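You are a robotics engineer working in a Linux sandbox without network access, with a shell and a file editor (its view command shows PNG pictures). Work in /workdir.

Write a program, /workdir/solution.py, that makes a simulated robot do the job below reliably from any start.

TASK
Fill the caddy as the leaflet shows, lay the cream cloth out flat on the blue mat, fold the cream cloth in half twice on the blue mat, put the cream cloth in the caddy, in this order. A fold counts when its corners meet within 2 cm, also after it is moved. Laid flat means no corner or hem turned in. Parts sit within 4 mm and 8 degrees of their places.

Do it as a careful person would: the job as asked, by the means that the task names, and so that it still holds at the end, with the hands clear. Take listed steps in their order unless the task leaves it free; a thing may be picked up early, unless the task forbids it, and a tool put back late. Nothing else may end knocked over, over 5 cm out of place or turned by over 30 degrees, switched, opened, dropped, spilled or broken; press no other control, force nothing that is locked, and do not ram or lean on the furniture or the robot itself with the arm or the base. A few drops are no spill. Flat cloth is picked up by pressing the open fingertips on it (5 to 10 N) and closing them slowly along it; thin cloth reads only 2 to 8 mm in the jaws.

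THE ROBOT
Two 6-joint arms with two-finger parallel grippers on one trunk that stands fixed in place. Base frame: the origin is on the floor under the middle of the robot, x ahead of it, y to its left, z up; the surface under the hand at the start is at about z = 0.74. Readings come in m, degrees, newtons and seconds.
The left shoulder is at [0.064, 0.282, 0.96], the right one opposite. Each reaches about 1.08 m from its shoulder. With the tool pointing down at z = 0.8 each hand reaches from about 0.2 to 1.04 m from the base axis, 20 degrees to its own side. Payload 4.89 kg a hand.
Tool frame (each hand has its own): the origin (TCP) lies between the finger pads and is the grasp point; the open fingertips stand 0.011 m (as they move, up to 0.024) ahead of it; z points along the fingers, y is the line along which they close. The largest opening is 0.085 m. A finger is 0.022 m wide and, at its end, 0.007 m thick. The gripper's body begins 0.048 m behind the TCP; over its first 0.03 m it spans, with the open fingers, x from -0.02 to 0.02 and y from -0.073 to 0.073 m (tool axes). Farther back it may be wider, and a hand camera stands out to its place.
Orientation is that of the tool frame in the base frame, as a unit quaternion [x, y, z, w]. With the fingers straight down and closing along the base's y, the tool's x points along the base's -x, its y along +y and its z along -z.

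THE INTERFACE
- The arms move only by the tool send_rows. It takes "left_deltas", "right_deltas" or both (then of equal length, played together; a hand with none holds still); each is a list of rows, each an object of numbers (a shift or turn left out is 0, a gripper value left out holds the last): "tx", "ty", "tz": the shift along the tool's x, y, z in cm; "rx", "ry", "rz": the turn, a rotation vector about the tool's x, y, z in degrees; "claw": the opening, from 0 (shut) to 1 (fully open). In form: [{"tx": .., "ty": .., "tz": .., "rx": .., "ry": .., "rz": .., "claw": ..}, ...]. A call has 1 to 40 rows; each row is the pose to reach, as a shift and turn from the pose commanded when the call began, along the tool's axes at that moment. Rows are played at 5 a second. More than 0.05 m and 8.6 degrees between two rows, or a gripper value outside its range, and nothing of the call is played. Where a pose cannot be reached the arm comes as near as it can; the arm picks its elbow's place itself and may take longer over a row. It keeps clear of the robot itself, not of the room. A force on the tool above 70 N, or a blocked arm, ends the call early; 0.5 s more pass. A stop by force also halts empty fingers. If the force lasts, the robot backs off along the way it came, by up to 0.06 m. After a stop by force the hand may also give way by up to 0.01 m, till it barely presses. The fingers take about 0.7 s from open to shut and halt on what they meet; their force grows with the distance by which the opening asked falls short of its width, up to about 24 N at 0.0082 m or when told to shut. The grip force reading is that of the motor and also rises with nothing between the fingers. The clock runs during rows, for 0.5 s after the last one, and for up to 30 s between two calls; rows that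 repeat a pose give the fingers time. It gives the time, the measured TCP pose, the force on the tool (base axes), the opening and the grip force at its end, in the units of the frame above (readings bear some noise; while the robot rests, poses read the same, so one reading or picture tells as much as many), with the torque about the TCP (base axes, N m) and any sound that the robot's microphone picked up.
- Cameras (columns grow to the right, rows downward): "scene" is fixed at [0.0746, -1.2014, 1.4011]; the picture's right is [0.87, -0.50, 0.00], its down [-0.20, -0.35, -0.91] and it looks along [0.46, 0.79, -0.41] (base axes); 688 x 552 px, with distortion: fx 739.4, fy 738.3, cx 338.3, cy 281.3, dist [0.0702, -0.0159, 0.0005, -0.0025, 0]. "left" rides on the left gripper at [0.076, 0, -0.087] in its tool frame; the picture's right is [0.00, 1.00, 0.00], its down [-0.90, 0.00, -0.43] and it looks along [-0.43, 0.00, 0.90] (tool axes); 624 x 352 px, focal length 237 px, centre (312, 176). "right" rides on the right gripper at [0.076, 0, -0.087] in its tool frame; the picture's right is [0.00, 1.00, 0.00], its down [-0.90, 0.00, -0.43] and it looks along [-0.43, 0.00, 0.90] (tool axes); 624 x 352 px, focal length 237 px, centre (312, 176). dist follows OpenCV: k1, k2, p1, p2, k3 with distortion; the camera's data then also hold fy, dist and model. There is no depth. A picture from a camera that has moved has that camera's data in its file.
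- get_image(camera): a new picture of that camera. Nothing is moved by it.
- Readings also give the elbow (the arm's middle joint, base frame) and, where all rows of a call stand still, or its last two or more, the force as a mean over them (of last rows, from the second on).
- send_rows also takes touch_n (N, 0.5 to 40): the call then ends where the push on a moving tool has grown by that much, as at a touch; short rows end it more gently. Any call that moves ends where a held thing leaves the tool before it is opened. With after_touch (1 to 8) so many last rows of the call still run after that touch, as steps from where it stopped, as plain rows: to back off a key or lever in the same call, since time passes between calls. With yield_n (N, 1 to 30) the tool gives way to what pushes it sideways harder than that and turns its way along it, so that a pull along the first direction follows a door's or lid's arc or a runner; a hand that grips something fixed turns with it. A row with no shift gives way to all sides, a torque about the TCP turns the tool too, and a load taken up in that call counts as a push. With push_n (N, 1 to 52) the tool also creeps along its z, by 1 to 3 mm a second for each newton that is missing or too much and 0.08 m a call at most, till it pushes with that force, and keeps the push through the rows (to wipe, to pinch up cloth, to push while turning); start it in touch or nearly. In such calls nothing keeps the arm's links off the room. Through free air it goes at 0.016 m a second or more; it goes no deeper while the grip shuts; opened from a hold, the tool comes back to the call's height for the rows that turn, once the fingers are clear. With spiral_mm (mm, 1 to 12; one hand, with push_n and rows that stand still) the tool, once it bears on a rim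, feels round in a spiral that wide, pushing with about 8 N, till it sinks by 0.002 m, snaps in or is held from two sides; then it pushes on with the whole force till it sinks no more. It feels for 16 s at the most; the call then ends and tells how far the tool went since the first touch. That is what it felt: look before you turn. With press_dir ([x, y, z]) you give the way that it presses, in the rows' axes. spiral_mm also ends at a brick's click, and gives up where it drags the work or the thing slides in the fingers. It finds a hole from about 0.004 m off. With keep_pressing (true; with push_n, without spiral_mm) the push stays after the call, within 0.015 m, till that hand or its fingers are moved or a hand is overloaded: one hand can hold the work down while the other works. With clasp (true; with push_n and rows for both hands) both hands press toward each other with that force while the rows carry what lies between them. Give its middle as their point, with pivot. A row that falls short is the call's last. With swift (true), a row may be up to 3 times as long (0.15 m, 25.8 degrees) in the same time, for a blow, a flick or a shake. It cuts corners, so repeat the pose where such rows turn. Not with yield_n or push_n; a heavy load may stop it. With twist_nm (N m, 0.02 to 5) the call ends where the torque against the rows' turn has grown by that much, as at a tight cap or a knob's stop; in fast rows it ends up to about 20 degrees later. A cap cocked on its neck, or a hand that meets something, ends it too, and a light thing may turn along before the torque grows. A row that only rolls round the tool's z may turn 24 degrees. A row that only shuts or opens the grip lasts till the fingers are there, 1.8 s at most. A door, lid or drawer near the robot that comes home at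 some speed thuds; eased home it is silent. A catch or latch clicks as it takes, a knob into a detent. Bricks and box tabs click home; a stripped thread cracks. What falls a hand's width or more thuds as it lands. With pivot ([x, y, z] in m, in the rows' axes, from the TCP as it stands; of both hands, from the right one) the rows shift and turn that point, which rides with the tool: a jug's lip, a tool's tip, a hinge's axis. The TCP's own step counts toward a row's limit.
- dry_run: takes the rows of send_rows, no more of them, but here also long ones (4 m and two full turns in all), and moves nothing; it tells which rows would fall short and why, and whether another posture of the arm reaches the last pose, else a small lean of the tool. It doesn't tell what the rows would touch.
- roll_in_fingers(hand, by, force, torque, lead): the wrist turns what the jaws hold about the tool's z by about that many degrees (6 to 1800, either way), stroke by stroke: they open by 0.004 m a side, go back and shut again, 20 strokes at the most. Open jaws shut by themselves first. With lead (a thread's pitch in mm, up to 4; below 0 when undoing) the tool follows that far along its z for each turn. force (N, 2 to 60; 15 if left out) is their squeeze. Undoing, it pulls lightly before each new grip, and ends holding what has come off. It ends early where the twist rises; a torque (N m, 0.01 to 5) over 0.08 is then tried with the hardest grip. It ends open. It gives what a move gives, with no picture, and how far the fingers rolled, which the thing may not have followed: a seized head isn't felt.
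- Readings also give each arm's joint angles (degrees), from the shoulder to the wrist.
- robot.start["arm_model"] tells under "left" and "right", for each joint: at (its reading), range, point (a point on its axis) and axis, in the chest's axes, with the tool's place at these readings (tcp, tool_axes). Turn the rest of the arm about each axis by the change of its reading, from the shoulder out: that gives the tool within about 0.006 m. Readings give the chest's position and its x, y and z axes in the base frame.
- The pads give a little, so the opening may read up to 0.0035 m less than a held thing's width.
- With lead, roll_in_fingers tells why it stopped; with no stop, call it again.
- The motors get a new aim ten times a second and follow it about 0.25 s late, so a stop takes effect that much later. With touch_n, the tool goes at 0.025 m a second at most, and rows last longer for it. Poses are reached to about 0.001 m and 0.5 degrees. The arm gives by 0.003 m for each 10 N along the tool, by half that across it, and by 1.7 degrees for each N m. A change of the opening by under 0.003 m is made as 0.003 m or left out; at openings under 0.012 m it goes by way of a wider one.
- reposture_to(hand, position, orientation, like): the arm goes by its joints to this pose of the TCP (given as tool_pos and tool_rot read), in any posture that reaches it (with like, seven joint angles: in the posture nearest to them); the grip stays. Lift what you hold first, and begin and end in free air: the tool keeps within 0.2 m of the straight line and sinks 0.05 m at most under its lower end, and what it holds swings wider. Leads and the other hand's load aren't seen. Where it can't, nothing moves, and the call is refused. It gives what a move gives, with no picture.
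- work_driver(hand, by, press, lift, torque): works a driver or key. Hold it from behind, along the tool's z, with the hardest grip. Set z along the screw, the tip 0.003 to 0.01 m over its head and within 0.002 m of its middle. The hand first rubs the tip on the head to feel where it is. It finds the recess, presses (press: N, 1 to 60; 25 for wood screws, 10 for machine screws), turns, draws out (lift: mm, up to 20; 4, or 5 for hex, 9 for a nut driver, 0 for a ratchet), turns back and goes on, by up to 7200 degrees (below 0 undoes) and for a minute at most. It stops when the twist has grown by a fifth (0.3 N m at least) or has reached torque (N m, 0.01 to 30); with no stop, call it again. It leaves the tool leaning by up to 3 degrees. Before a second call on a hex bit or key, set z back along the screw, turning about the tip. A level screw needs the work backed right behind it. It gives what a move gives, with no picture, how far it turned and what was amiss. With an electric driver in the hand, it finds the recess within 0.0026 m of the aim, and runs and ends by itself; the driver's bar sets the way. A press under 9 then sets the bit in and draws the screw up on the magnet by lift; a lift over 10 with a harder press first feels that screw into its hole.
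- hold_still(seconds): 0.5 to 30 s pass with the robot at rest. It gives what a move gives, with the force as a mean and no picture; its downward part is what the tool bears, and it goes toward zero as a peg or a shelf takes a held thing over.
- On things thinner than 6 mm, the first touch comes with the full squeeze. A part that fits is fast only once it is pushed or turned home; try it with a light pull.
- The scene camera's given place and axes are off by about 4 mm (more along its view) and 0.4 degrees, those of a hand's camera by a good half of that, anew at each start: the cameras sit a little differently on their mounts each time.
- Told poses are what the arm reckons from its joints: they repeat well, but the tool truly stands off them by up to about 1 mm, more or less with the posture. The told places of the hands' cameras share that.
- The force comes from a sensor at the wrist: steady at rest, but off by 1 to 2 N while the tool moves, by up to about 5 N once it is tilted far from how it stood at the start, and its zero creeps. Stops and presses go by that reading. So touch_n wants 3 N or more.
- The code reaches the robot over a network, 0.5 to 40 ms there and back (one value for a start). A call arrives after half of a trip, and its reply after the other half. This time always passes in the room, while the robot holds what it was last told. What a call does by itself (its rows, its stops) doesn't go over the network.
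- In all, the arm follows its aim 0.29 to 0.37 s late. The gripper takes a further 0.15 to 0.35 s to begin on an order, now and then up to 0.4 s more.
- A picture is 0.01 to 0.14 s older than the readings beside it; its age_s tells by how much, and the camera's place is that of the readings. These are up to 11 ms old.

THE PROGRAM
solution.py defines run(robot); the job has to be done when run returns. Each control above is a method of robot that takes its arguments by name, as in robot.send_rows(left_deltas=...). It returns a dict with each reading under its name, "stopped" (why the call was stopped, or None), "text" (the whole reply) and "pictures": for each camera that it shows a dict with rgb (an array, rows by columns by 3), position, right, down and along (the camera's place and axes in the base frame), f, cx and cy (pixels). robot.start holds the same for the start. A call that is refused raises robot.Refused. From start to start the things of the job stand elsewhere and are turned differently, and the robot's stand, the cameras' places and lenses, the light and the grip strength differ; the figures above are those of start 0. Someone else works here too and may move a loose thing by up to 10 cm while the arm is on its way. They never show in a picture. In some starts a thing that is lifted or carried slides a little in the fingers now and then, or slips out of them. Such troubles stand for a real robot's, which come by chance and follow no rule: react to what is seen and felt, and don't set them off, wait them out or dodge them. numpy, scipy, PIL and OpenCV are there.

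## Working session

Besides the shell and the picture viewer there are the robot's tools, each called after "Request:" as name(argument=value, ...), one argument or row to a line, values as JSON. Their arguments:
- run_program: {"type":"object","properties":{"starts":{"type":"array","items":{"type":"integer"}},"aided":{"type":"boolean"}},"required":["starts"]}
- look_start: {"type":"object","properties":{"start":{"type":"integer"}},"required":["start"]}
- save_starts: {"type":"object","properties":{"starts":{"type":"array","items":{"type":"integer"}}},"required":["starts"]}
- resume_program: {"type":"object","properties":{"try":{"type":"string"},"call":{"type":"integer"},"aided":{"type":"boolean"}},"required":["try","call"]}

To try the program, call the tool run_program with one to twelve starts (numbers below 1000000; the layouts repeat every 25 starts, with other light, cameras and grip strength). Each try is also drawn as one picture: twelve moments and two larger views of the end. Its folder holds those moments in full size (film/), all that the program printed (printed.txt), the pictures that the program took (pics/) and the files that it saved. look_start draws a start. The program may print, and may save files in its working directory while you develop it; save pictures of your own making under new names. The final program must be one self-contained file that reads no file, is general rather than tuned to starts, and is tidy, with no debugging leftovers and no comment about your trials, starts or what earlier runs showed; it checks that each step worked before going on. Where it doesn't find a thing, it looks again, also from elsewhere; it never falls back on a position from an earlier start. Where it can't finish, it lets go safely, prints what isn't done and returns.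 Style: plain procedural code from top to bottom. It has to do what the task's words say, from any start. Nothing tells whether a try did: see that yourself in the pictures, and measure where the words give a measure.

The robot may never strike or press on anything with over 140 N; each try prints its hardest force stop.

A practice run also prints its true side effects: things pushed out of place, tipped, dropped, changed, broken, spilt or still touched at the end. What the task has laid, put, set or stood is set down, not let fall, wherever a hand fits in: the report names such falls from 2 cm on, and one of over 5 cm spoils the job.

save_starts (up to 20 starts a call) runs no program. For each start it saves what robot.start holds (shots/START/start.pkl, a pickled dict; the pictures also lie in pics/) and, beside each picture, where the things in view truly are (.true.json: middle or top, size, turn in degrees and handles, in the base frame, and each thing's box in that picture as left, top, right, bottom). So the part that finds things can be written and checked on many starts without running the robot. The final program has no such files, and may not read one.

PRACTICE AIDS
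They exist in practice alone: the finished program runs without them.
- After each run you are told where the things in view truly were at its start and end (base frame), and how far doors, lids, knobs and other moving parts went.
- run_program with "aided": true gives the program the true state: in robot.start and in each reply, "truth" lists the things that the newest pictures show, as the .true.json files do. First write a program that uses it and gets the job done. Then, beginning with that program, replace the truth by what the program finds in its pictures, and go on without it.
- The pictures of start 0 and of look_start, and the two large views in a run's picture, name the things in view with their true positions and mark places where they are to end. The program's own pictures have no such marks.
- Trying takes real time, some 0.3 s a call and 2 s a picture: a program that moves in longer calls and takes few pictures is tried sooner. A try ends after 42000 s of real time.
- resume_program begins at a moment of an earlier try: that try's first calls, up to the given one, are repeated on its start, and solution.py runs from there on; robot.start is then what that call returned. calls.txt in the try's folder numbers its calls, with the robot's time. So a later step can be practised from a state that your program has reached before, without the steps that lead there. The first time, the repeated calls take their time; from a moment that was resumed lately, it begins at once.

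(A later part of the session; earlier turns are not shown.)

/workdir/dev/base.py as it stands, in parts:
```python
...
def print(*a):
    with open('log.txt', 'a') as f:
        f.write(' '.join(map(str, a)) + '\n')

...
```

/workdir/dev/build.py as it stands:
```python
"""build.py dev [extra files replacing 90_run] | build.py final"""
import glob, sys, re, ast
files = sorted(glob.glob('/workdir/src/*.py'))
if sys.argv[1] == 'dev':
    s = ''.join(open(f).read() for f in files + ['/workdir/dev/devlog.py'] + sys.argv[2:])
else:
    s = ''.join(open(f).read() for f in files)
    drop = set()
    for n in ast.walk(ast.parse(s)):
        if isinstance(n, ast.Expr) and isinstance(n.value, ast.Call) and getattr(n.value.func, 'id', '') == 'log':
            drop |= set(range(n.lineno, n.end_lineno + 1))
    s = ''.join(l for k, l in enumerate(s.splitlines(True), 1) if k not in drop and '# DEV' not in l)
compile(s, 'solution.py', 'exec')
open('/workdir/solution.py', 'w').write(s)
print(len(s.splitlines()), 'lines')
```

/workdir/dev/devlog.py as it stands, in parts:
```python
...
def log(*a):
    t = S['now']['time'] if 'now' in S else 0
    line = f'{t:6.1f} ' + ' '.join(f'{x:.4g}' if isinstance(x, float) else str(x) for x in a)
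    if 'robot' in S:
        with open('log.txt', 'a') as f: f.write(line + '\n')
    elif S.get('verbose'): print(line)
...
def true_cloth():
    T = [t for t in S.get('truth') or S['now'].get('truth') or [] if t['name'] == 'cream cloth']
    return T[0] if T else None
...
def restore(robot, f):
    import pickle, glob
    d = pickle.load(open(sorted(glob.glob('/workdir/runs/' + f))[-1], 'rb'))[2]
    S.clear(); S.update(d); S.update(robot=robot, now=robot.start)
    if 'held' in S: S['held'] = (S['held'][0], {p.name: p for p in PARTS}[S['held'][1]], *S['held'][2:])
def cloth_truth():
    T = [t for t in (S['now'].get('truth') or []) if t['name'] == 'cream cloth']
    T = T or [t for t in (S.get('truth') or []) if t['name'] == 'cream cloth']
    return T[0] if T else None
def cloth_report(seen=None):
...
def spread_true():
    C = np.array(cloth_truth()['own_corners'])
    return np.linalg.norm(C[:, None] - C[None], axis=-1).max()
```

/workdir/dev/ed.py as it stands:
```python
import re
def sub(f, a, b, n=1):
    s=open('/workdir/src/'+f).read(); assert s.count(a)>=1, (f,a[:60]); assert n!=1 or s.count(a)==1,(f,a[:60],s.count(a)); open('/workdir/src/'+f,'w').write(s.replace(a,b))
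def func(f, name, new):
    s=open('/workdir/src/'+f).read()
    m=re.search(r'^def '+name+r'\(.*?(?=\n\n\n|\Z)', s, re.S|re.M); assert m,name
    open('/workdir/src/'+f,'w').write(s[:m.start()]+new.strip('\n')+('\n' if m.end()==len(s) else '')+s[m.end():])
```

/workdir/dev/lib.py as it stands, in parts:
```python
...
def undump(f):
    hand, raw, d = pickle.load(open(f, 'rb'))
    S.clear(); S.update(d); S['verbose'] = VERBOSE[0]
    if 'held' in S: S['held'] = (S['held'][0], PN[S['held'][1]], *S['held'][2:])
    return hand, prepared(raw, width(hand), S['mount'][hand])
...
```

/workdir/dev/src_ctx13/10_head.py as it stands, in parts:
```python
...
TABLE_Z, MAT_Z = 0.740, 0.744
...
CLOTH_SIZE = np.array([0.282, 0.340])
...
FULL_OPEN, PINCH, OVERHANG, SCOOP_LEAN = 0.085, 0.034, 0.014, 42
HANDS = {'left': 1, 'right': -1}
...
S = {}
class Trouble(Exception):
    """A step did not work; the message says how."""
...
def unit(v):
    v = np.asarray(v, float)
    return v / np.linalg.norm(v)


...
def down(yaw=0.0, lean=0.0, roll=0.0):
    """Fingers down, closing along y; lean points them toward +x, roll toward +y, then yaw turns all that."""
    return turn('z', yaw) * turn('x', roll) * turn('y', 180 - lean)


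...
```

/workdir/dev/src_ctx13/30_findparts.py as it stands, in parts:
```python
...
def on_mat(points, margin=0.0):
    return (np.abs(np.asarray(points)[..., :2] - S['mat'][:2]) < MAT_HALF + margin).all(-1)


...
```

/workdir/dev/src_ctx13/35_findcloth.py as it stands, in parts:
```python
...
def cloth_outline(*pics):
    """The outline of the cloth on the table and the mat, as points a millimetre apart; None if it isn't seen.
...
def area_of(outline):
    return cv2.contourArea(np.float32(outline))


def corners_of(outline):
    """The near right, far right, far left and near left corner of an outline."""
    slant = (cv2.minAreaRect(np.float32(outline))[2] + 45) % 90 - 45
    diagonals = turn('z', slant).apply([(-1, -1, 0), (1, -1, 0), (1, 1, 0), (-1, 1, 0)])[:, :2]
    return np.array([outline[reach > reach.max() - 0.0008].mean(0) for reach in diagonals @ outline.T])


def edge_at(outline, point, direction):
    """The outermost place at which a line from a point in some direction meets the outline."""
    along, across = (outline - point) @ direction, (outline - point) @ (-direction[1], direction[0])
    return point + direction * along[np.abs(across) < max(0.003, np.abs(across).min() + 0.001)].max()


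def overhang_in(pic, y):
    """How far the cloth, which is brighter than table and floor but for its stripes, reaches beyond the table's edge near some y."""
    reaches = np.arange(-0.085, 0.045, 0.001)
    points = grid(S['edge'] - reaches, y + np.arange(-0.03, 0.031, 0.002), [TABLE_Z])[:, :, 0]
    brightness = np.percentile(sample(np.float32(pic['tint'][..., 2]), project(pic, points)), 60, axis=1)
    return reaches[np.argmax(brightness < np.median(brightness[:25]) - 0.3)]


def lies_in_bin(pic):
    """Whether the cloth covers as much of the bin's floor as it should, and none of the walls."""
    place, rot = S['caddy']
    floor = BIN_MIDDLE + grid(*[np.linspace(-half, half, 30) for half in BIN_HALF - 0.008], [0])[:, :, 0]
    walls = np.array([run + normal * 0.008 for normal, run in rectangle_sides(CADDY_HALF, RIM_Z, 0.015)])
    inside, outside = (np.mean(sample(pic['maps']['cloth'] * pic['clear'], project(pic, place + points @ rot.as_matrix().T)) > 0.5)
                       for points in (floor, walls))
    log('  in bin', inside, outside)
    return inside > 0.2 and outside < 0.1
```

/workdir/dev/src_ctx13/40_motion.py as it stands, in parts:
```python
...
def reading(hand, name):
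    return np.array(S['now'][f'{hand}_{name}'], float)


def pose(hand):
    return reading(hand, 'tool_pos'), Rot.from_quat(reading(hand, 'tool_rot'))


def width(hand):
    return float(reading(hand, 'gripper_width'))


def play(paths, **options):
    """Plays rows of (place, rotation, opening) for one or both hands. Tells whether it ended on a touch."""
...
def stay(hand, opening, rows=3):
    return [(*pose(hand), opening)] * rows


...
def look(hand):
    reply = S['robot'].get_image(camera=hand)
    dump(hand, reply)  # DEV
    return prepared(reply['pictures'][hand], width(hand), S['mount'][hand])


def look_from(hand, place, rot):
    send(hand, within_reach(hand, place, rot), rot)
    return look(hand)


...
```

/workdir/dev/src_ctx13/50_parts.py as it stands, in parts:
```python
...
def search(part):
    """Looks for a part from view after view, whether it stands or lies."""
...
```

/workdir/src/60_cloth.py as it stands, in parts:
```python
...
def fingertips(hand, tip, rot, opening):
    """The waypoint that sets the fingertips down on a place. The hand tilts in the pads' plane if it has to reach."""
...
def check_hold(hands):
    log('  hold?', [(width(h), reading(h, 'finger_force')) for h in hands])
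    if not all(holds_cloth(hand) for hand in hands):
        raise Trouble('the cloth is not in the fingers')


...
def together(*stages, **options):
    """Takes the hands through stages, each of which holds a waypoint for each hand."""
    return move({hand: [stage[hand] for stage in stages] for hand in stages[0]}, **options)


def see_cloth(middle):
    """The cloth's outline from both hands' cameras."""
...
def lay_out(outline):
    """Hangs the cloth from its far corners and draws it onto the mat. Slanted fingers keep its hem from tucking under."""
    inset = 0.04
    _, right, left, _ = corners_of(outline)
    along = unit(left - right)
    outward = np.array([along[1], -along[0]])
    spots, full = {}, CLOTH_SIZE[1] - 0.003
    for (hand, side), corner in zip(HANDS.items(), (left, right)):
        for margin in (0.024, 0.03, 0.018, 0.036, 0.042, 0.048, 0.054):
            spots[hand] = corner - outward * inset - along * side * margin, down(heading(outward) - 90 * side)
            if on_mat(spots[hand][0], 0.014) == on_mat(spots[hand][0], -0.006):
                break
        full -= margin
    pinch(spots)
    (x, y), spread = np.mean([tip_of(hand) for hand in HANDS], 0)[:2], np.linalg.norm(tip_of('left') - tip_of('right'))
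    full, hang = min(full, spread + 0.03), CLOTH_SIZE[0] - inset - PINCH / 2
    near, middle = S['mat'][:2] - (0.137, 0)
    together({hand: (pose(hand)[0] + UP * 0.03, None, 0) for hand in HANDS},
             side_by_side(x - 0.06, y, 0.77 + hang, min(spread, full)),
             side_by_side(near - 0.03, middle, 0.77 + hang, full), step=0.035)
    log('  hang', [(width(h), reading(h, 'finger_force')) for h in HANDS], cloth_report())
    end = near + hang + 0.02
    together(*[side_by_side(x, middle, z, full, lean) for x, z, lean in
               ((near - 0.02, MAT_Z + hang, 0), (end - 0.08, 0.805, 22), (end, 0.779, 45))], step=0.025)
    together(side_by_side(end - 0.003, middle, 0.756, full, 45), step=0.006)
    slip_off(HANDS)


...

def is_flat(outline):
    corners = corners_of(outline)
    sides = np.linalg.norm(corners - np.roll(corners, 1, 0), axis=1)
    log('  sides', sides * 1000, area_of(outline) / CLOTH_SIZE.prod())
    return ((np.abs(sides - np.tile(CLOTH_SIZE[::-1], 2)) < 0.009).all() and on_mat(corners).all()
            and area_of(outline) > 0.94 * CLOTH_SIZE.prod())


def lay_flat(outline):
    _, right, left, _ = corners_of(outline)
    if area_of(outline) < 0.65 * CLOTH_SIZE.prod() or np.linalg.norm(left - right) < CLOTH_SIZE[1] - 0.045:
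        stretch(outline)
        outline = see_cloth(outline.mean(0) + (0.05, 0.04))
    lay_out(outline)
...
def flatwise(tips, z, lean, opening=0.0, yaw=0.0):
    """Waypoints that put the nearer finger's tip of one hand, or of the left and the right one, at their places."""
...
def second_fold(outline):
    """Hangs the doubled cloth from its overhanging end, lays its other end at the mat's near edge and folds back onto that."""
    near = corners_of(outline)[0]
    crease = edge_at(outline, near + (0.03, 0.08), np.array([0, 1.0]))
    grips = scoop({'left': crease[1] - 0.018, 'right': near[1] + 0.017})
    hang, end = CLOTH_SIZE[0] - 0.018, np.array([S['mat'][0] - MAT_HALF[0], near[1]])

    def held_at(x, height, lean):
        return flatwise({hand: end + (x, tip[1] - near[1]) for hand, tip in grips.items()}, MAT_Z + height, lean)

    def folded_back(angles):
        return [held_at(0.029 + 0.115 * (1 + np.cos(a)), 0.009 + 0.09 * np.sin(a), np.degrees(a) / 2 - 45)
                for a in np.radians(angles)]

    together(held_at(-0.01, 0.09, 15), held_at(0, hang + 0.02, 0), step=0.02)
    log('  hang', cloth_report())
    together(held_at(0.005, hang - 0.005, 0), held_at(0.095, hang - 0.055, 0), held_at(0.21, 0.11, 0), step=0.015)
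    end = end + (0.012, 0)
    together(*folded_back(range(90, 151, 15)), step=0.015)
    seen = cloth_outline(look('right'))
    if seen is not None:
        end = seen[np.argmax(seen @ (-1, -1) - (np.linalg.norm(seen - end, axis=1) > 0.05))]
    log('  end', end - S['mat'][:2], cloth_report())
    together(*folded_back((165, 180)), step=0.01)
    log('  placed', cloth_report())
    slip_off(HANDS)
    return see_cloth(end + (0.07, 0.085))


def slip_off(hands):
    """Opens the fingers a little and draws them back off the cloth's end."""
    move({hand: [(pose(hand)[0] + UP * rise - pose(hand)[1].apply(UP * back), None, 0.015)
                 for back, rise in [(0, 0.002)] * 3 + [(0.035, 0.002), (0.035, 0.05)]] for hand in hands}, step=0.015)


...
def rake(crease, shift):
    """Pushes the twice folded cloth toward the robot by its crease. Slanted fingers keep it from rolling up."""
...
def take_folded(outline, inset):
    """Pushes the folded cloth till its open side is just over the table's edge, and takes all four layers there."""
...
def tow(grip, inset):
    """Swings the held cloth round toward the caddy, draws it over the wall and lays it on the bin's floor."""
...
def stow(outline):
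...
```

```bash
cd /workdir && sed -n '1p;4p;10p' runs/077_start24/log.txt; for s in 22 24 17; do echo "== $s"; python3 - <<EOF
import re
o={}
for l in open('runs/077_start$s/log.txt'):
    p=l.split(); t=' '.join(p[3:])
    m=re.findall(r'(\d+\.\d+) m',t)
    o.setdefault(p[1],[]).append(p[2]+':'+('ok' if 'short' not in t.lower() or 'no row' in t.lower() else 'X'+','.join(m[:2])))
for k,v in o.items(): print(k,' '.join(v))
EOF
done
```

```text
   4.3 0 50 right hand would fall short: row 3 (row 3: the arm would meet the robot's body; short by 0.009 m and 0.0 degrees; another posture of the arm reaches the last pose)
   4.3 0 65 right hand would fall short: row 2, 3, 4 (row 2: the arm would meet the robot's body; short by 0.011 m and 6.0 degrees; no clear posture reaches the last pose from here; it does with the tool turned by [0.0, 15.0, 0.0] degrees about the base axes)
   4.3 15 65 right hand would fall short: row 2, 3, 4 (row 2: the arm would meet the robot's body; short by 0.015 m and 8.0 degrees; no clear posture reaches the last pose from here; it does with the tool turned by [-4.0, 14.0, 0.0] degrees about the base axes)
== 22
0 50:X0.014 55:X0.037 60:X0.007 65:X0.012 70:X0.017 75:X0.022
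15 50:X0.026 55:X0.003 60:X0.01 65:X0.016 70:X0.021 75:X0.025
30 50:X0.029 55:X0.004 60:X0.011 65:X0.017 70:X0.022 75:X0.026
45 50:X0.019 55:X0.041 60:X0.011 65:X0.02 70:X0.027 75:X0.033
== 24
0 50:X0.009 55:X0.031 60:X0.005 65:X0.011 70:X0.016 75:X0.021
15 50:X0.022 55:X0.041 60:X0.009 65:X0.015 70:X0.02 75:X0.025
30 50:X0.029 55:X0.004 60:X0.011 65:X0.017 70:X0.022 75:X0.026
45 50:X0.016 55:X0.04 60:X0.009 65:X0.015 70:X0.021 75:X0.027
== 17
0 50:X0.005 55:X0.034 60:X0.006 65:X0.012 70:X0.018 75:X0.022
15 50:X0.009 55:X0.038 60:X0.007 65:X0.014 70:X0.019 75:X0.025
30 50:ok 55:X0.024 60:X0.004 65:X0.012 70:X0.018 75:X0.023
45 50:ok 55:ok 60:ok 65:ok 70:X0.019 75:X0.007
```

```bash
cd /workdir; for s in 44 19 3; do echo == $s; grep -E 'overhang|STEP stow' runs/076_start$s/log.txt | cut -c1-30; t=$(grep overhang runs/076_start$s/log.txt | tail -1 | awk '{print $1}'); grep -F " $t s" runs/076_start$s/calls.txt; ls runs/076_start$s | grep -E 'take_folded|scoop' | tr '\n' ' '; done; tail -22 runs/076_start44/calls.txt | tr '\n' ';'; cat dev/t26.py | head -20
```

```text
== 44
 143.5 STEP stow
 162.4   overhang 0.01 at [-22
 177.1   overhang 0.015 at [-2
88 177.1 s send_rows
89 177.1 s get_image
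d021_take_folded.pkl d022_take_folded.pkl d023_scoop.pkl d024_take_folded.pkl == 19
 151.7 STEP stow
 170.9   overhang 0.006 at [-2
 186.3   overhang 0.017 at [-2
89 186.3 s send_rows
90 186.3 s get_image
d021_take_folded.pkl d022_take_folded.pkl d023_scoop.pkl d024_take_folded.pkl == 3
 169.3 STEP stow
 188.1   overhang 6.939e-17 at
 203.4   overhang 0.016 at [-2
99 203.4 s send_rows
d023_take_folded.pkl d024_take_folded.pkl d025_scoop.pkl d026_take_folded.pkl 80 156.4 s send_rows;81 158.0 s send_rows;82 162.4 s send_rows;83 162.4 s get_image;84 167.0 s send_rows;85 168.4 s send_rows;86 171.1 s send_rows;87 172.7 s send_rows;88 177.1 s send_rows;89 177.1 s get_image;90 183.7 s send_rows;91 185.1 s send_rows;92 185.1 s get_image;93 188.4 s send_rows;94 189.7 s send_rows;95 189.7 s get_image;96 193.4 s send_rows;97 199.4 s send_rows;98 199.4 s get_image;99 202.1 s send_rows;100 206.0 s send_rows;101 206.0 s get_image;# t26.py cols scale l,t,r,b patterns
exec(open('/workdir/dev/lib.py').read())
ims=[]; k=float(sys.argv[2]); l,t,r,b=map(int,sys.argv[3].split(','))
for pat in sys.argv[4:]:
    for f in sorted(glob.glob('/workdir/runs/'+pat)):
        hand,raw,d=pickle.load(open(f,'rb')); im=np.asarray(raw['rgb'])[t:b,l:r,::-1].astype(np.float32)
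        im=(255*(im/255)**0.7).astype(np.uint8)
        ims.append(cv2.resize(im,None,fx=k,fy=k,interpolation=cv2.INTER_CUBIC)); cv2.putText(ims[-1],f.split('/')[-2][:3]+f.split('/')[-2][9:].rjust(4)+' '+f.split('/')[-1][:4],(5,15),0,.5,(0,255,0))
tile(ims,int(sys.argv[1]))
```

```bash
cd /workdir && cat > dev/s1.py <<'EOF'
def runno():
    return int(os.getcwd().split('/')[-1].split('_')[0])
def rep(tag):
    C = (np.array(cloth_truth()['own_corners'])[[1, 2, 3, 0]] - (S['edge'], S['mat'][1], TABLE_Z)) * 1000
    log(tag, 'x', np.round(C[:, 0]).astype(int), 'z', np.round(C[:, 2]).astype(int), f"w {width('right')*1000:.1f} F {reading('right', 'contact_force')} spread {spread_true()*1000:.0f}")
VAR = [(0.008, 0.749), (0.008, 0.746), (0.003, 0.744), (0.0, 0.742)]
def scoop(ys):
    X, Z = VAR[(runno() - 78) % len(VAR)]
    log('VAR', X, Z)
    def end_at(x, apart=0.0):
        return {hand: np.array([S['edge'] + x, y + apart * HANDS[hand]]) for hand, y in ys.items()}
    together(flatwise(end_at(-0.05, 0.04), 0.84, 20, 0.07), *[flatwise(end_at(-0.03), z, SCOOP_LEAN, 0.07) for z in (0.76, 0.714)])
    together(*[flatwise(end_at(-0.003), 0.714, SCOOP_LEAN, 0.07)] * 2, step=0.012)
    look('right'); rep('under')
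    for tag, way in (('risen', [(-0.003, 0.732, 0.055), (-0.003, Z - 0.001, 0.04)]), ('advanced', [(X, Z, 0.04)]),
                     ('20', [(X, Z, 0.03), (X, Z, 0.02)]), ('6', [(X, Z, o) for o in (0.01, 0.006, 0.006, 0.006)])):
        together(*[flatwise(end_at(x), z, SCOOP_LEAN, opening) for x, z, opening in way], step=0.008)
        rep(tag)
    play({hand: stay(hand, 0, 1) for hand in ys})
    rep('shut')
    check_hold(ys)
    return end_at(X)
def run(robot):
    s = int(os.getcwd().split('start')[-1])
    restore(robot, f'076_start{s}/d*take_folded.pkl'.replace('d*', {3: 'd024_'}.get(s, 'd022_')))
    inset = 0.025
    pic = look('right')
    side = corners_of(cloth_outline(pic))[0, 1]
    tow(scoop({'right': side + inset})['right'], inset)
    look('right')
    log('  END', cloth_report())
EOF
python3 dev/build.py dev dev/s1.py
```

```text
1640 lines
```

Request:
resume_program(
  try="076_start44",
  call=89,
  aided=true,
)

```text
start 44: the program ran to its end; ended at 205 s after 14 calls; force stops 0; side effects: none; picture: runs/078_start44/film.png
truly, at the start (base frame, m): blue starch bottle middle [0.736, 0.338, 0.803], turned -90.0 degrees; yellow stain stick middle [0.876, 0.411, 0.786], turned -161.0 degrees; round clothes brush middle [0.854, 0.477, 0.793], turned -178.0 degrees; green lint roll middle [0.921, 0.26, 0.79], turned 116.0 degrees; orange stopper middle [0.846, 0.32, 0.752], turned -107.0 degrees; cream cloth middle [0.581, 0.38, 0.74], its own corners [[0.441, 0.552, 0.717], [0.444, 0.213, 0.737], [0.723, 0.219, 0.741], [0.71, 0.551, 0.741]], 100% lying open; blue mat top [0.675, -0.005, 0.744], turned -90.0 degrees; caddy top [0.623, -0.375, 0.744], turned -90.0 degrees; caddy middle [0.66, -0.375, 0.772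], turned -90.0 degrees
truly, at the end (base frame, m): blue starch bottle middle [0.736, 0.338, 0.803], turned -90.0 degrees; yellow stain stick middle [0.876, 0.411, 0.786], turned -161.0 degrees; round clothes brush middle [0.854, 0.477, 0.793], turned -178.0 degrees; green lint roll middle [0.921, 0.26, 0.79], turned 116.0 degrees; orange stopper middle [0.846, 0.32, 0.752], turned -107.0 degrees; cream cloth middle [0.631, -0.363, 0.75], its own corners [[0.691, -0.458, 0.746], [0.69, -0.449, 0.748], [0.7, -0.434, 0.747], [0.693, -0.444, 0.746]], 26% lying open; blue mat top [0.675, -0.005, 0.744], turned -90.0 degrees; caddy top [0.623, -0.375, 0.744], turned -90.0 degrees; caddy middle [0.66, -0.375, 0.772], turned -90.0 degrees
```

Request:
resume_program(
  try="076_start44",
  call=89,
  aided=true,
)

```text
start 44: the program ran to its end; ended at 205 s after 14 calls; force stops 0; side effects: none; picture: runs/079_start44/film.png
truly, at the start (base frame, m): blue starch bottle middle [0.736, 0.338, 0.803], turned -90.0 degrees; yellow stain stick middle [0.876, 0.411, 0.786], turned -161.0 degrees; round clothes brush middle [0.854, 0.477, 0.793], turned -178.0 degrees; green lint roll middle [0.921, 0.26, 0.79], turned 116.0 degrees; orange stopper middle [0.846, 0.32, 0.752], turned -107.0 degrees; cream cloth middle [0.581, 0.38, 0.74], its own corners [[0.441, 0.552, 0.717], [0.444, 0.213, 0.737], [0.723, 0.219, 0.741], [0.71, 0.551, 0.741]], 100% lying open; blue mat top [0.675, -0.005, 0.744], turned -90.0 degrees; caddy top [0.623, -0.375, 0.744], turned -90.0 degrees; caddy middle [0.66, -0.375, 0.772], turned -90.0 degrees
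truly, at the end (base frame, m): blue starch bottle middle [0.736, 0.338, 0.803], turned -90.0 degrees; yellow stain stick middle [0.876, 0.411, 0.786], turned -161.0 degrees; round clothes brush middle [0.854, 0.477, 0.793], turned -178.0 degrees; green lint roll middle [0.921, 0.26, 0.79], turned 116.0 degrees; orange stopper middle [0.846, 0.32, 0.752], turned -107.0 degrees; cream cloth middle [0.633, -0.364, 0.749], its own corners [[0.691, -0.458, 0.746], [0.688, -0.452, 0.747], [0.7, -0.437, 0.746], [0.692, -0.447, 0.746]], 26% lying open; blue mat top [0.675, -0.005, 0.744], turned -90.0 degrees; caddy top [0.623, -0.375, 0.744], turned -90.0 degrees; caddy middle [0.66, -0.375, 0.772], turned -90.0 degrees
```

Request:
resume_program(
  try="076_start44",
  call=89,
  aided=true,
)

```text
start 44: the program ran to its end; ended at 204 s after 14 calls; force stops 0; side effects: none; picture: runs/080_start44/film.png
truly, at the start (base frame, m): blue starch bottle middle [0.736, 0.338, 0.803], turned -90.0 degrees; yellow stain stick middle [0.876, 0.411, 0.786], turned -161.0 degrees; round clothes brush middle [0.854, 0.477, 0.793], turned -178.0 degrees; green lint roll middle [0.921, 0.26, 0.79], turned 116.0 degrees; orange stopper middle [0.846, 0.32, 0.752], turned -107.0 degrees; cream cloth middle [0.581, 0.38, 0.74], its own corners [[0.441, 0.552, 0.717], [0.444, 0.213, 0.737], [0.723, 0.219, 0.741], [0.71, 0.551, 0.741]], 100% lying open; blue mat top [0.675, -0.005, 0.744], turned -90.0 degrees; caddy top [0.623, -0.375, 0.744], turned -90.0 degrees; caddy middle [0.66, -0.375, 0.772], turned -90.0 degrees
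truly, at the end (base frame, m): blue starch bottle middle [0.736, 0.338, 0.803], turned -90.0 degrees; yellow stain stick middle [0.876, 0.411, 0.786], turned -161.0 degrees; round clothes brush middle [0.854, 0.477, 0.793], turned -178.0 degrees; green lint roll middle [0.921, 0.26, 0.79], turned 116.0 degrees; orange stopper middle [0.846, 0.32, 0.752], turned -107.0 degrees; cream cloth middle [0.631, -0.363, 0.75], its own corners [[0.691, -0.456, 0.746], [0.689, -0.449, 0.747], [0.7, -0.438, 0.748], [0.692, -0.443, 0.746]], 26% lying open; blue mat top [0.675, -0.005, 0.744], turned -90.0 degrees; caddy top [0.623, -0.375, 0.744], turned -90.0 degrees; caddy middle [0.66, -0.375, 0.772], turned -90.0 degrees
```

Request:
resume_program(
  try="076_start44",
  call=89,
  aided=true,
)

```text
start 44: the program ran to its end; ended at 205 s after 14 calls; force stops 0; side effects: none; picture: runs/081_start44/film.png
truly, at the start (base frame, m): blue starch bottle middle [0.736, 0.338, 0.803], turned -90.0 degrees; yellow stain stick middle [0.876, 0.411, 0.786], turned -161.0 degrees; round clothes brush middle [0.854, 0.477, 0.793], turned -178.0 degrees; green lint roll middle [0.921, 0.26, 0.79], turned 116.0 degrees; orange stopper middle [0.846, 0.32, 0.752], turned -107.0 degrees; cream cloth middle [0.581, 0.38, 0.74], its own corners [[0.441, 0.552, 0.717], [0.444, 0.213, 0.737], [0.723, 0.219, 0.741], [0.71, 0.551, 0.741]], 100% lying open; blue mat top [0.675, -0.005, 0.744], turned -90.0 degrees; caddy top [0.623, -0.375, 0.744], turned -90.0 degrees; caddy middle [0.66, -0.375, 0.772], turned -90.0 degrees
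truly, at the end (base frame, m): blue starch bottle middle [0.736, 0.338, 0.803], turned -90.0 degrees; yellow stain stick middle [0.876, 0.411, 0.786], turned -161.0 degrees; round clothes brush middle [0.854, 0.477, 0.793], turned -178.0 degrees; green lint roll middle [0.921, 0.26, 0.79], turned 116.0 degrees; orange stopper middle [0.846, 0.32, 0.752], turned -107.0 degrees; cream cloth middle [0.631, -0.362, 0.75], its own corners [[0.689, -0.456, 0.746], [0.687, -0.449, 0.747], [0.698, -0.439, 0.747], [0.69, -0.445, 0.746]], 26% lying open; blue mat top [0.675, -0.005, 0.744], turned -90.0 degrees; caddy top [0.623, -0.375, 0.744], turned -90.0 degrees; caddy middle [0.66, -0.375, 0.772], turned -90.0 degrees
```

```bash
cd /workdir && for d in $(ls -d runs/* | tail -4); do echo $d; grep -v -E 'hold|turned' $d/log.txt | sed -E 's/ +/ /g; s/, /,/g' | cut -c1-120; done
```

```text
runs/078_start44
 177.1 VAR 0.008 0.749
 185.3 under x [-14 -11 -13 -16] z [7 2 2 3] w 70.9 F [-0.9 0.4 1. ] spread 10
 187.0 risen x [-13 -8 -9 -17] z [24 16 17 24] w 40.0 F [0.1 0.6 0.3] spread 13
 188.0 advanced x [-6 9 2 -9] z [32 18 26 31] w 40.0 F [-0.8 0.5 0.9] spread 23
 189.7 20 x [ -7 7 0 -11] z [32 18 26 31] w 20.2 F [0.3 0.3 0.8] spread 23
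 191.1 6 x [ -9 3 -3 -13] z [32 17 25 34] w 6.5 F [-0.3 0.3 0.4] spread 24
 192.3 shut x [ -8 3 -3 -12] z [33 17 26 35] w 2.9 F [-0.2 0.6 2.8] spread 24
 202.0 laid 0.0036 at [21,-427,27] [[-5,-2,6],[7,6,-13],[-1,1,-2],[0,-5,10]] top 0.781 SPREAD 26
 204.7 END at [18,-441,3] [[-3,-3,1],[7,12,0],[0,2,-1],[-2,-12,-1]] top 0.779 SPREAD 26
runs/079_start44
 177.1 VAR 0.008 0.746
 185.2 under x [-14 -11 -13 -16] z [7 2 2 3] w 70.9 F [-1.1 -0.1 0.6] spread 10
 186.9 risen x [-14 -9 -10 -17] z [23 14 16 23] w 40.0 F [0. 0.8 0.6] spread 14
 187.9 advanced x [ -8 6 -1 -11] z [30 16 24 30] w 40.0 F [-0.7 0.1 1.3] spread 23
 189.6 20 x [ -9 5 -1 -12] z [31 17 25 31] w 20.2 F [0.3 0. 1.1] spread 23
 191.0 6 x [-10 1 -4 -13] z [30 14 23 31] w 6.5 F [-0.3 0.5 0.9] spread 23
 192.2 shut x [ -9 3 -3 -12] z [33 18 25 35] w 2.9 F [1.1 0.3 4.7] spread 24
 201.9 laid 0.0032 at [20,-428,30] [[-5,-2,6],[7,6,-13],[-1,1,-2],[-2,-6,9]] top 0.783 SPREAD 27
 204.6 END at [18,-444,2] [[-5,-4,1],[7,12,0],[-1,2,0],[-2,-10,0]] top 0.777 SPREAD 23
runs/080_start44
 177.1 VAR 0.003 0.744
 185.2 under x [-14 -11 -13 -16] z [7 2 2 3] w 70.9 F [-1.1 -0.1 0.6] spread 10
 186.9 risen x [-14 -9 -10 -17] z [21 13 14 21] w 40.0 F [0. 0.8 0.6] spread 14
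 187.7 advanced x [-12 -3 -6 -14] z [25 15 20 25] w 40.0 F [-0.8 -0.1 -0.2] spread 17
 189.4 20 x [-12 -3 -6 -15] z [25 14 20 25] w 20.2 F [0. 0.1 0.7] spread 17
 190.8 6 x [-15 -5 -8 -18] z [27 14 18 27] w 6.5 F [-0.2 0.5 0.5] spread 20
 192.0 shut x [-13 -4 -7 -16] z [30 17 22 32] w 3.2 F [1. 0.7 5.6] spread 20
 201.7 laid 0.0036 at [20,-427,28] [[-6,-2,6],[8,4,-10],[-1,2,-3],[-1,-4,8]] top 0.78 SPREAD 22
 204.4 END at [18,-442,3] [[-4,-3,0],[7,9,1],[-1,4,-1],[-2,-10,-1]] top 0.779 SPREAD 20
runs/081_start44
 177.1 VAR 0 0.742
 185.2 under x [-14 -11 -13 -16] z [7 2 2 3] w 70.9 F [-1.2 -0.1 0.8] spread 10
 186.9 risen x [-15 -10 -11 -18] z [20 11 12 20] w 40.0 F [-0.2 0.3 0.3] spread 14
 187.7 advanced x [-14 -8 -10 -17] z [21 12 14 21] w 40.0 F [-0.7 0.2 -0.2] spread 15
 189.4 20 x [-13 -7 -10 -16] z [22 12 15 22] w 20.2 F [ 0.2 -0.3 0.6] spread 15
 190.8 6 x [-16 -8 -11 -17] z [25 12 16 26] w 6.1 F [0.4 0.5 1. ] spread 19
 192.0 shut x [-16 -7 -10 -17] z [28 15 19 29] w 3.6 F [1.3 0.6 6.6] spread 19
 201.8 laid 0.0036 at [19,-426,28] [[-6,-2,6],[7,3,-9],[-1,2,-3],[-1,-4,8]] top 0.78 SPREAD 20
 204.5 END at [16,-442,3] [[-4,-2,0],[7,8,0],[-1,2,-1],[-2,-9,-1]] top 0.778 SPREAD 19
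```

```bash
cd /workdir
cat > /tmp/e.py <<'EOF'
exec(open('/workdir/dev/ed.py').read())
F='60_cloth.py'
func(F, 'scoop', '''def scoop(ys, x, z):
    """Takes the cloth's overhanging end by its faces, at a y for each hand. The fingertips end x beyond the edge, at z."""
    def end_at(x, z, opening, lean=SCOOP_LEAN, apart=0.0):
        return flatwise({hand: (S['edge'] + x, y + apart * HANDS[hand]) for hand, y in ys.items()}, z, lean, opening)

    together(end_at(-0.05, 0.84, 0.07, 20, 0.04), end_at(-0.03, 0.76, 0.07), end_at(-0.03, 0.714, 0.07))
    together(*[end_at(-0.003, 0.714, 0.07)] * 2, step=0.012)
    if len(ys) == 1: look('right')  # DEV
    together(end_at(-0.003, 0.732, 0.055), end_at(-0.003, z - 0.001, 0.04),
             *[end_at(x, z, opening) for opening in (0.04, 0.03, 0.02, 0.01, 0.006, 0.006, 0.006)], step=0.008)
    play({hand: stay(hand, 0, 1) for hand in ys})
    log('  scooped', cloth_report())
    check_hold(ys)
''')
sub(F, "    grips = scoop({'left': crease[1] - 0.018, 'right': near[1] + 0.017})\n", "    grips = {'left': crease[1] - 0.018, 'right': near[1] + 0.017}\n    scoop(grips, 0.008, 0.749)\n")
sub(F, "{hand: end + (x, tip[1] - near[1]) for hand, tip in grips.items()}", "{hand: end + (x, y - near[1]) for hand, y in grips.items()}")
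func(F, 'take_folded', '''def square(y):
    """Pushes back those layers of the overhanging cloth that stand out beyond the others."""
    def before(x, z):
        return {'right': fingertips('right', np.array([S['edge'] - 0.011 - x, y, z]), down(), 0.04)}

    together(before(0.04, 0.82), before(0.04, 0.722))
    together(before(OVERHANG, 0.722), before(OVERHANG, 0.722), step=0.006)
    together(before(0.04, 0.722), before(0.04, 0.8))
    log('  squared', cloth_report())


def take_folded(outline, inset):
    """Pushes the folded cloth till its open side is just over the table's edge, and takes all four layers there."""
    corners = corners_of(outline)
    crease = np.mean([edge_at(outline, corners.mean(0) + (0, side * 0.046), np.array([1.0, 0])) for side in (-1, 1)], 0)
    gap, least = corners[0, 0] - S['edge'], 0.0175
    shift = gap + least if gap > 0.01 else 0
    for _ in range(6):
        rake(crease, shift)
        pic = look_from('right', np.array([S['edge'] + 0.01, corners[0, 1] + 0.04, 0.9]), down(90, -20))
        outline = cloth_outline(pic)
        if outline is None:
            break
        y = corners_of(outline)[0, 1] + inset
        overhang = overhang_in(pic, y)
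        log('  overhang', overhang, cloth_report())
        if overhang > least:
            square(y + 0.01)
            scoop({'right': y}, 0.001, 0.744)
            look('right')  # DEV
            if width('right') > 0.0024:
                return np.array([S['edge'] + 0.001, y])
            slip_off(['right'])
            least += 0.003
        shift += max(least + 0.003 - overhang, 0)
    raise Trouble("the folded cloth could not be taken at the table's edge")
''')
sub(F, "    inset = 0.04\n    locate_caddy()", "    inset = 0.025\n    locate_caddy()")
func(F, 'is_flat', '''def is_flat(outline):
    """Whether the cloth lies on the mat with its full length and breadth along every line across it."""
    corners = corners_of(outline)
    lacks = []
    for size, (a, b, c, d) in zip(CLOTH_SIZE, (corners, corners[[0, 3, 2, 1]])):
        for share in np.linspace(0.07, 0.93, 9):
            start, end = a + share * (d - a), b + share * (c - b)
            ends = [edge_at(outline, (start + end) / 2, sign * unit(end - start)) for sign in (-1, 1)]
            lacks.append(size - np.linalg.norm(ends[1] - ends[0]))
        lacks += [size - np.linalg.norm(b - a), size - np.linalg.norm(c - d)]
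    log('  lacks', np.round(np.array(lacks) * 1000).astype(int))
    return on_mat(corners).all() and max(np.abs(lacks)) < 0.009
''')
sub('35_findcloth.py', 'outside < 0.1', 'outside < 0.02')
EOF
python3 /tmp/e.py
cat > dev/s2.py <<'EOF'
def run(robot):
    s = int(os.getcwd().split('start')[-1])
    restore(robot, f'{FROM}_start{s}/d*see_cloth.pkl')
    S['filled'] = 5
    stow(see_cloth((pose('left')[0] + pose('right')[0]) / 2))
_locate_caddy = locate_caddy
def locate_caddy():
    _locate_caddy(); S['parts'] = {}
FROM = '076'
EOF
python3 dev/build.py dev dev/s2.py; grep -F ' 143.5 s' runs/076_start44/calls.txt; grep -F ' 169.3 s' runs/076_start3/calls.txt;  grep -F ' 140.4 s' runs/076_start26/calls.txt
cat > dev/t60.py <<'EOF'
exec(open('/workdir/dev/lib.py').read())
S['verbose']=True
for d in sorted(glob.glob('/workdir/runs/07[456]_start*')):
    fs=sorted(glob.glob(d+'/d*see_cloth.pkl'))
    for k in range(1,len(fs)//2):
        ps=[undump(f)[1] for f in fs[2*k:2*k+2]]
        o=cloth_outline(*ps)
        if o is None or area_of(o)<0.94*CLOTH_SIZE.prod(): continue
        t=true_cloth()
        print(d[-11:],k,t and t['top_z'],end=' '); S['verbose']=True
        print('  ->',is_flat(o)) if False else is_flat(o)
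EOF
python3 dev/t60.py 2>&1 | sed -E 's/ +/ /g' | cut -c1-130
```

```text
1635 lines
73 143.5 s send_rows
74 143.5 s get_image
84 169.3 s send_rows
85 169.3 s get_image
73 140.4 s send_rows
74 140.4 s get_image
/074_start1 3 0.758 108.9 lacks [-1 3 8 7 12 9 9 5 0 2 1 3 6 4 1 -2 0 4 8 6 3 6]
074_start17 2 0.749 84.0 lacks [16 15 14 10 7 10 13 16 17 16 19 2 4 2 -2 -4 -1 3 6 2 1 2]
074_start17 3 0.758 112.3 lacks [-1 2 6 4 3 11 10 5 -1 0 1 2 5 3 0 -2 -1 4 7 5 2 6]
074_start19 2 0.749 86.2 lacks [16 15 15 10 7 9 12 15 16 17 18 1 4 1 -3 -3 0 3 5 3 1 3]
074_start19 3 0.748 115.9 lacks [-2 3 6 3 -3 2 6 3 0 1 2 3 6 4 0 -3 -1 3 4 2 3 2]
074_start26 2 0.749 80.1 lacks [19 19 18 15 12 12 15 17 18 20 20 1 3 1 -3 -5 -2 3 5 2 -1 1]
074_start26 3 0.748 108.6 lacks [ 0 4 7 5 2 3 7 4 1 3 1 3 6 3 -1 -4 -2 2 4 0 4 -1]
/074_start4 2 0.749 91.1 lacks [16 16 15 12 8 9 13 14 15 17 16 4 6 4 0 -2 1 6 6 5 3 5]
/074_start4 3 0.755 119.7 lacks [-1 2 7 3 1 3 8 6 0 3 3 9 9 7 3 0 1 5 6 5 8 3]
/075_start1 2 0.748 76.0 lacks [-1 2 5 2 2 2 7 3 -1 2 1 2 5 4 0 -2 0 5 6 4 0 3]
075_start17 2 0.751 88.5 lacks [-1 3 6 3 -1 2 6 2 -2 3 0 0 3 2 -1 -2 0 5 7 3 -1 2]
075_start18 2 0.749 79.5 lacks [ 0 2 6 2 -1 2 6 2 0 2 1 2 4 4 0 -2 0 4 8 4 1 3]
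075_start19 2 0.748 87.2 lacks [-1 2 6 2 1 2 7 3 0 3 2 1 4 2 -1 -3 -1 4 6 4 -1 4]
075_start20 2 0.749 81.2 lacks [-1 1 5 2 -1 1 6 3 -1 3 1 1 5 3 -1 -2 0 4 7 3 0 4]
075_start22 2 0.749 79.0 lacks [ 0 2 6 2 0 2 5 3 0 2 1 0 3 2 -1 -4 -2 2 5 2 -1 2]
075_start27 3 0.751 95.6 lacks [ 2 3 8 4 0 6 7 6 0 7 3 7 10 8 5 2 3 8 12 5 5 7]
/075_start3 3 0.752 95.5 lacks [ 0 3 9 6 2 7 9 6 0 6 2 7 10 8 4 3 3 8 9 8 7 10]
/075_start3 5 0.751 139.5 lacks [-1 2 7 4 1 6 8 5 0 4 2 6 9 6 3 1 2 6 8 6 5 7]
/075_start4 2 0.749 77.5 lacks [-1 3 7 5 2 4 8 3 0 2 1 3 5 4 1 -1 1 6 7 6 2 6]
075_start45 2 0.749 79.7 lacks [ 0 3 6 3 -1 3 6 3 -1 4 1 1 4 3 -1 -2 -1 4 6 3 -1 3]
/075_start9 2 0.753 79.0 lacks [-1 2 6 1 -2 3 7 5 3 2 5 2 5 4 0 -2 0 4 8 4 1 4]
/076_start1 2 0.749 82.2 lacks [ 0 2 6 3 1 2 6 3 -1 2 1 2 5 4 1 -2 0 4 7 5 0 4]
076_start17 2 0.749 90.1 lacks [ 0 2 6 3 -2 3 6 3 -1 3 1 0 3 2 -2 -3 0 4 8 2 -1 2]
076_start19 2 0.748 87.6 lacks [ 0 2 6 3 0 2 7 4 0 2 2 1 4 3 0 -3 0 5 6 4 1 3]
076_start20 2 0.749 75.9 lacks [-1 1 5 2 -1 1 6 2 -1 3 1 1 4 4 0 -2 0 4 6 4 0 4]
076_start26 2 0.758 77.7 lacks [ 0 3 8 7 11 13 11 6 1 1 1 -1 1 1 -3 -5 -2 2 5 5 -3 4]
076_start28 3 0.754 100.0 lacks [ 3 5 10 7 3 9 11 9 4 8 7 13 15 12 6 4 5 13 15 7 12 6]
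076_start28 5 0.751 144.6 lacks [1 4 8 5 2 5 7 4 1 4 2 4 8 6 2 0 2 8 9 5 4 7]
076_start29 2 0.749 78.8 lacks [-1 3 7 4 2 3 8 5 1 3 2 4 7 5 1 -1 1 6 7 6 3 6]
/076_start3 3 0.754 94.8 lacks [ 4 3 7 4 0 6 8 7 0 8 1 8 11 9 5 3 4 10 14 8 8 8]
/076_start4 2 0.749 82.3 lacks [ 0 2 7 5 3 3 8 4 0 3 1 3 6 5 1 -1 1 6 7 7 2 6]
076_start42 2 0.749 86.1 lacks [ 0 3 7 3 1 2 6 2 -2 3 1 1 4 3 0 -2 0 5 7 4 0 4]
076_start44 2 0.748 79.6 lacks [-1 2 7 4 1 4 7 3 -1 2 2 2 5 3 0 -2 0 5 7 6 1 5]
076_start45 2 0.749 78.3 lacks [ 1 3 7 4 0 2 6 2 -1 4 1 1 4 3 -1 -3 -1 4 6 3 0 3]
```

```bash
cd /workdir && sed -i 's/max(np.abs(lacks)) < 0.009$/max(np.abs(lacks)) < 0.0095/' src/60_cloth.py && python3 dev/build.py dev dev/s2.py
```

```text
1635 lines
```

Request:
resume_program(
  try="076_start44",
  call=73,
  aided=true,
)

```text
start 44: the program ran to its end; ended at 212 s after 32 calls; force stops 0; side effects: none; picture: runs/082_start44/film.png
truly, at the start (base frame, m): blue starch bottle middle [0.736, 0.338, 0.803], turned -90.0 degrees; yellow stain stick middle [0.876, 0.411, 0.786], turned -161.0 degrees; round clothes brush middle [0.854, 0.477, 0.793], turned -178.0 degrees; green lint roll middle [0.921, 0.26, 0.79], turned 116.0 degrees; orange stopper middle [0.846, 0.32, 0.752], turned -107.0 degrees; cream cloth middle [0.581, 0.38, 0.74], its own corners [[0.441, 0.552, 0.717], [0.444, 0.213, 0.737], [0.723, 0.219, 0.741], [0.71, 0.551, 0.741]], 100% lying open; blue mat top [0.675, -0.005, 0.744], turned -90.0 degrees; caddy top [0.623, -0.375, 0.744], turned -90.0 degrees; caddy middle [0.66, -0.375, 0.772], turned -90.0 degrees
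truly, at the end (base frame, m): blue starch bottle middle [0.736, 0.338, 0.803], turned -90.0 degrees; yellow stain stick middle [0.876, 0.411, 0.786], turned -161.0 degrees; round clothes brush middle [0.854, 0.477, 0.793], turned -178.0 degrees; green lint roll middle [0.921, 0.26, 0.79], turned 116.0 degrees; orange stopper middle [0.846, 0.32, 0.752], turned -107.0 degrees; cream cloth middle [0.632, -0.365, 0.749], its own corners [[0.69, -0.458, 0.746], [0.687, -0.451, 0.748], [0.698, -0.445, 0.747], [0.691, -0.446, 0.747]], 26% lying open; blue mat top [0.675, -0.005, 0.744], turned -90.0 degrees; caddy top [0.623, -0.375, 0.744], turned -90.0 degrees; caddy middle [0.66, -0.375, 0.772], turned -90.0 degrees
```

Request:
resume_program(
  try="076_start26",
  call=73,
  aided=true,
)

```text
start 26: the program ran to its end; ended at 215 s after 32 calls; force stops 0; side effects: none; picture: runs/083_start26/film.png
truly, at the start (base frame, m): blue starch bottle middle [0.764, 0.367, 0.803], turned 92.0 degrees; yellow stain stick middle [0.902, 0.242, 0.786], turned 147.0 degrees; round clothes brush middle [0.96, 0.225, 0.793], turned -110.0 degrees; green lint roll middle [0.907, 0.462, 0.79], turned 139.0 degrees; orange stopper middle [0.849, 0.361, 0.752], turned -87.0 degrees; cream cloth middle [0.571, 0.369, 0.739], its own corners [[0.441, 0.545, 0.711], [0.441, 0.204, 0.714], [0.708, 0.199, 0.746], [0.704, 0.54, 0.741]], 99% lying open; blue mat top [0.675, -0.005, 0.744], turned -90.0 degrees; caddy top [0.623, -0.375, 0.744], turned -90.0 degrees; caddy middle [0.66, -0.375, 0.772], turned -90.0 degrees
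truly, at the end (base frame, m): blue starch bottle middle [0.764, 0.367, 0.803], turned 92.0 degrees; yellow stain stick middle [0.902, 0.242, 0.786], turned 147.0 degrees; round clothes brush middle [0.96, 0.225, 0.793], turned -110.0 degrees; green lint roll middle [0.907, 0.462, 0.79], turned 139.0 degrees; orange stopper middle [0.849, 0.361, 0.752], turned -87.0 degrees; cream cloth middle [0.633, -0.361, 0.752], its own corners [[0.688, -0.451, 0.746], [0.685, -0.455, 0.76], [0.699, -0.432, 0.746], [0.699, -0.436, 0.747]], 25% lying open; blue mat top [0.675, -0.005, 0.744], turned -90.0 degrees; caddy top [0.623, -0.375, 0.744], turned -90.0 degrees; caddy middle [0.66, -0.375, 0.772], turned -90.0 degrees
```

```bash
cd /workdir && for d in $(ls -d runs/* | tail -2); do echo $d; grep -v -E 'hold|turned|pushed' $d/log.txt | sed -E 's/ +/ /g; s/, /,/g' | cut -c1-120; done
```

```text
runs/082_start44
 144.3 cloth 0.02304 at [-177,-60,5] [[2,3,5],[-1,-4,-3],[-2,4,-3],[1,-3,0]] top 0.777 SPREAD 10
 163.1 overhang 0.017 at [-229,-54,-1] [[-1,3,4],[2,-5,-2],[0,2,-2],[-2,-2,0]] top 0.777 SPREAD 10
 177.9 overhang 0.021 at [-233,-54,-4] [[-1,3,5],[2,-5,-1],[0,2,-2],[-2,-1,-1]] top 0.777 SPREAD 10
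 184.8 squared at [-233,-54,-4] [[-1,3,6],[2,-5,-1],[1,2,-2],[-1,-1,-1]] top 0.777 SPREAD 11
 196.2 scooped at [-229,-51,24] [[-2,4,4],[5,-6,-7],[3,1,-4],[-5,1,6]] top 0.777 SPREAD 18
 205.9 laid 0.0032 at [19,-428,34] [[-5,-2,4],[7,4,-7],[-1,3,-5],[-1,-5,7]] top 0.785 SPREAD 18
 212.1 END at [16,-445,3] [[-4,-1,1],[6,5,0],[-1,4,0],[-2,-8,-1]] top 0.78 SPREAD 15
 212.1 in bin 0.4633 0
runs/083_start26
 141.3 cloth 0.02321 at [-181,-58,1] [[-3,5,3],[0,-1,0],[5,-5,1],[-3,-1,-2]] top 0.763 SPREAD 13
 160.4 overhang -0.012 at [-192,-56,0] [[-10,8,-1],[9,-3,1],[13,-7,1],[-13,3,-3]] top 0.775 SPREAD 28
 176.2 overhang 0.021 at [-226,-55,-11] [[-10,7,-3],[8,-4,8],[12,-7,8],[-9,5,-15]] top 0.774 SPREAD 33
 183.2 squared at [-224,-55,-11] [[-8,6,-1],[6,-4,8],[10,-7,8],[-8,5,-16]] top 0.772 SPREAD 32
 198.5 scooped at [-224,-53,13] [[-11,8,16],[6,-5,-9],[6,-7,-7],[0,3,0]] top 0.775 SPREAD 33
 208.3 laid 0.0035 at [21,-424,23] [[-9,-10,18],[5,6,-10],[7,5,-8],[-2,-1,0]] top 0.785 SPREAD 35
 214.6 END at [18,-438,6] [[-8,-12,10],[6,12,-4],[6,8,-3],[-5,-8,-4]] top 0.775 SPREAD 30
 214.6 in bin 0.4611 0
```

```bash
cd /workdir; python3 - <<'EOF'
import glob,re,numpy as np
for d in sorted(glob.glob('/workdir/runs/07[56]_start*')):
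    L=open(d+'/log.txt').read()
    if 'STEP second' not in L: continue
    L=L.split('STEP second')[1].splitlines()
    def P(l):
        m=re.search(r'at (\[.*?\]) (\[\[.*?\]\])',l)
        if m: return np.array(eval(m.group(1)))+np.array(eval(m.group(2)))
        return np.array(eval(re.search(r'true (\[\[.*?\]\])',l).group(1)))
    sc,h,e,c=[P([l for l in L if k in l][0]) for k in (' scooped',' hang',' end ',' cloth 0')]
    y=sc[0,1]
    f=lambda p:f"{p[0]:4d},{p[1]-y:3d}"
    print(d[-11:].lstrip('/').replace('start',''),'\thang T',f(h[1]),h[1,2],'B',f(h[2]),h[2,2],'| end T',f(e[1]),'B',f(e[2]),'| mat',' '.join(f(p) for p in c), c[0,2])
EOF
```

```text
075_1 	hang T -189, 13 18 B -189, 14 24 | end T -171, 11 B -173, 16 | mat -166, 16 -171, 11 -175, 16 -171, 12 12
075_17 	hang T -189,  6 23 B -189, 13 25 | end T -173,  6 B -176, 18 | mat -171, 10 -174,  6 -180, 18 -173,  5 8
075_18 	hang T -168,  4 20 B -169,  9 26 | end T -178,  6 B -174,  8 | mat -174, 10 -178,  6 -176,  9 -179,  6 5
075_19 	hang T -190, 13 19 B -190, 15 25 | end T -175, 12 B -173, 16 | mat -173, 17 -175, 11 -178, 16 -177, 12 15
075_20 	hang T -195,  6 21 B -195, 11 24 | end T -166,  4 B -173, 16 | mat -161, 10 -167,  4 -176, 16 -164,  5 7
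075_22 	hang T -193,  8 19 B -198, 12 25 | end T -181,  8 B -177, 12 | mat -178, 11 -181,  7 -179, 13 -182,  5 4
075_27 	hang T -183, 20 21 B -184, 23 24 | end T -174, 19 B -173, 22 | mat -174, 26 -173, 19 -172, 22 -175, 25 7
075_3 	hang T -182,  4 23 B -190,  8 24 | end T -171,  3 B -174,  9 | mat -170, 10 -171,  3 -178, 10 -172,  4 8
075_4 	hang T -174, 12 19 B -174, 17 23 | end T -182, 11 B -178, 14 | mat -180, 15 -182, 11 -180, 14 -182, 11 11
075_45 	hang T -191,  5 21 B -193,  9 25 | end T -175,  7 B -173, 12 | mat -178, 15 -176,  7 -179, 13 -179,  8 14
075_9 	hang T -189,  4 21 B -189, 10 26 | end T -180,  8 B -177, 13 | mat -178, 14 -180,  8 -179, 13 -179,  9 6
076_1 	hang T -186,  8 21 B -187, 13 26 | end T -175,  6 B -174, 13 | mat -173,  9 -174,  6 -177, 14 -176,  4 8
076_17 	hang T -188,  4 21 B -189, 12 24 | end T -174,  2 B -178, 17 | mat -168,  7 -174,  2 -178, 17 -171,  3 4
076_19 	hang T -189,  4 21 B -189, 12 24 | end T -174,  6 B -176, 17 | mat -174, 13 -175,  6 -178, 18 -178,  8 11
076_20 	hang T -180,  6 21 B -180, 11 25 | end T -168,  6 B -173, 15 | mat -164, 12 -168,  6 -176, 16 -166,  6 11
076_26 	hang T -185, 16 17 B -184, 13 25 | end T -182, 18 B -175, 15 | mat -184, 22 -181, 16 -176, 12 -184, 16 4
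076_28 	hang T -185,  1 24 B -186,  6 24 | end T -174,  0 B -176,  7 | mat -168,  2 -174,  0 -179,  7 -173, -1 3
076_29 	hang T -198,  9 21 B -196, 11 26 | end T -184,  6 B -180, 11 | mat -181, 10 -184,  6 -183, 11 -186,  7 4
076_3 	hang T -179,  1 26 B -187,  5 23 | end T -174,  5 B -176,  7 | mat -173, 12 -174,  5 -180,  6 -175,  7 10
076_4 	hang T -187, 12 20 B -190, 18 25 | end T -184, 11 B -180, 16 | mat -182, 14 -184, 10 -182, 15 -184, 10 6
076_42 	hang T -186, 15 18 B -193, 18 23 | end T -176, 12 B -174, 16 | mat -165, 15 -176, 12 -176, 16 -173, 10 11
076_44 	hang T -185,  8 22 B -188, 14 27 | end T -178, 11 B -177, 17 | mat -175, 17 -178, 10 -179, 18 -176, 11 10
076_45 	hang T -199, 12 21 B -198, 16 24 | end T -166,  9 B -171, 20 | mat -161,  9 -167,  9 -174, 19 -165,  6 4
```

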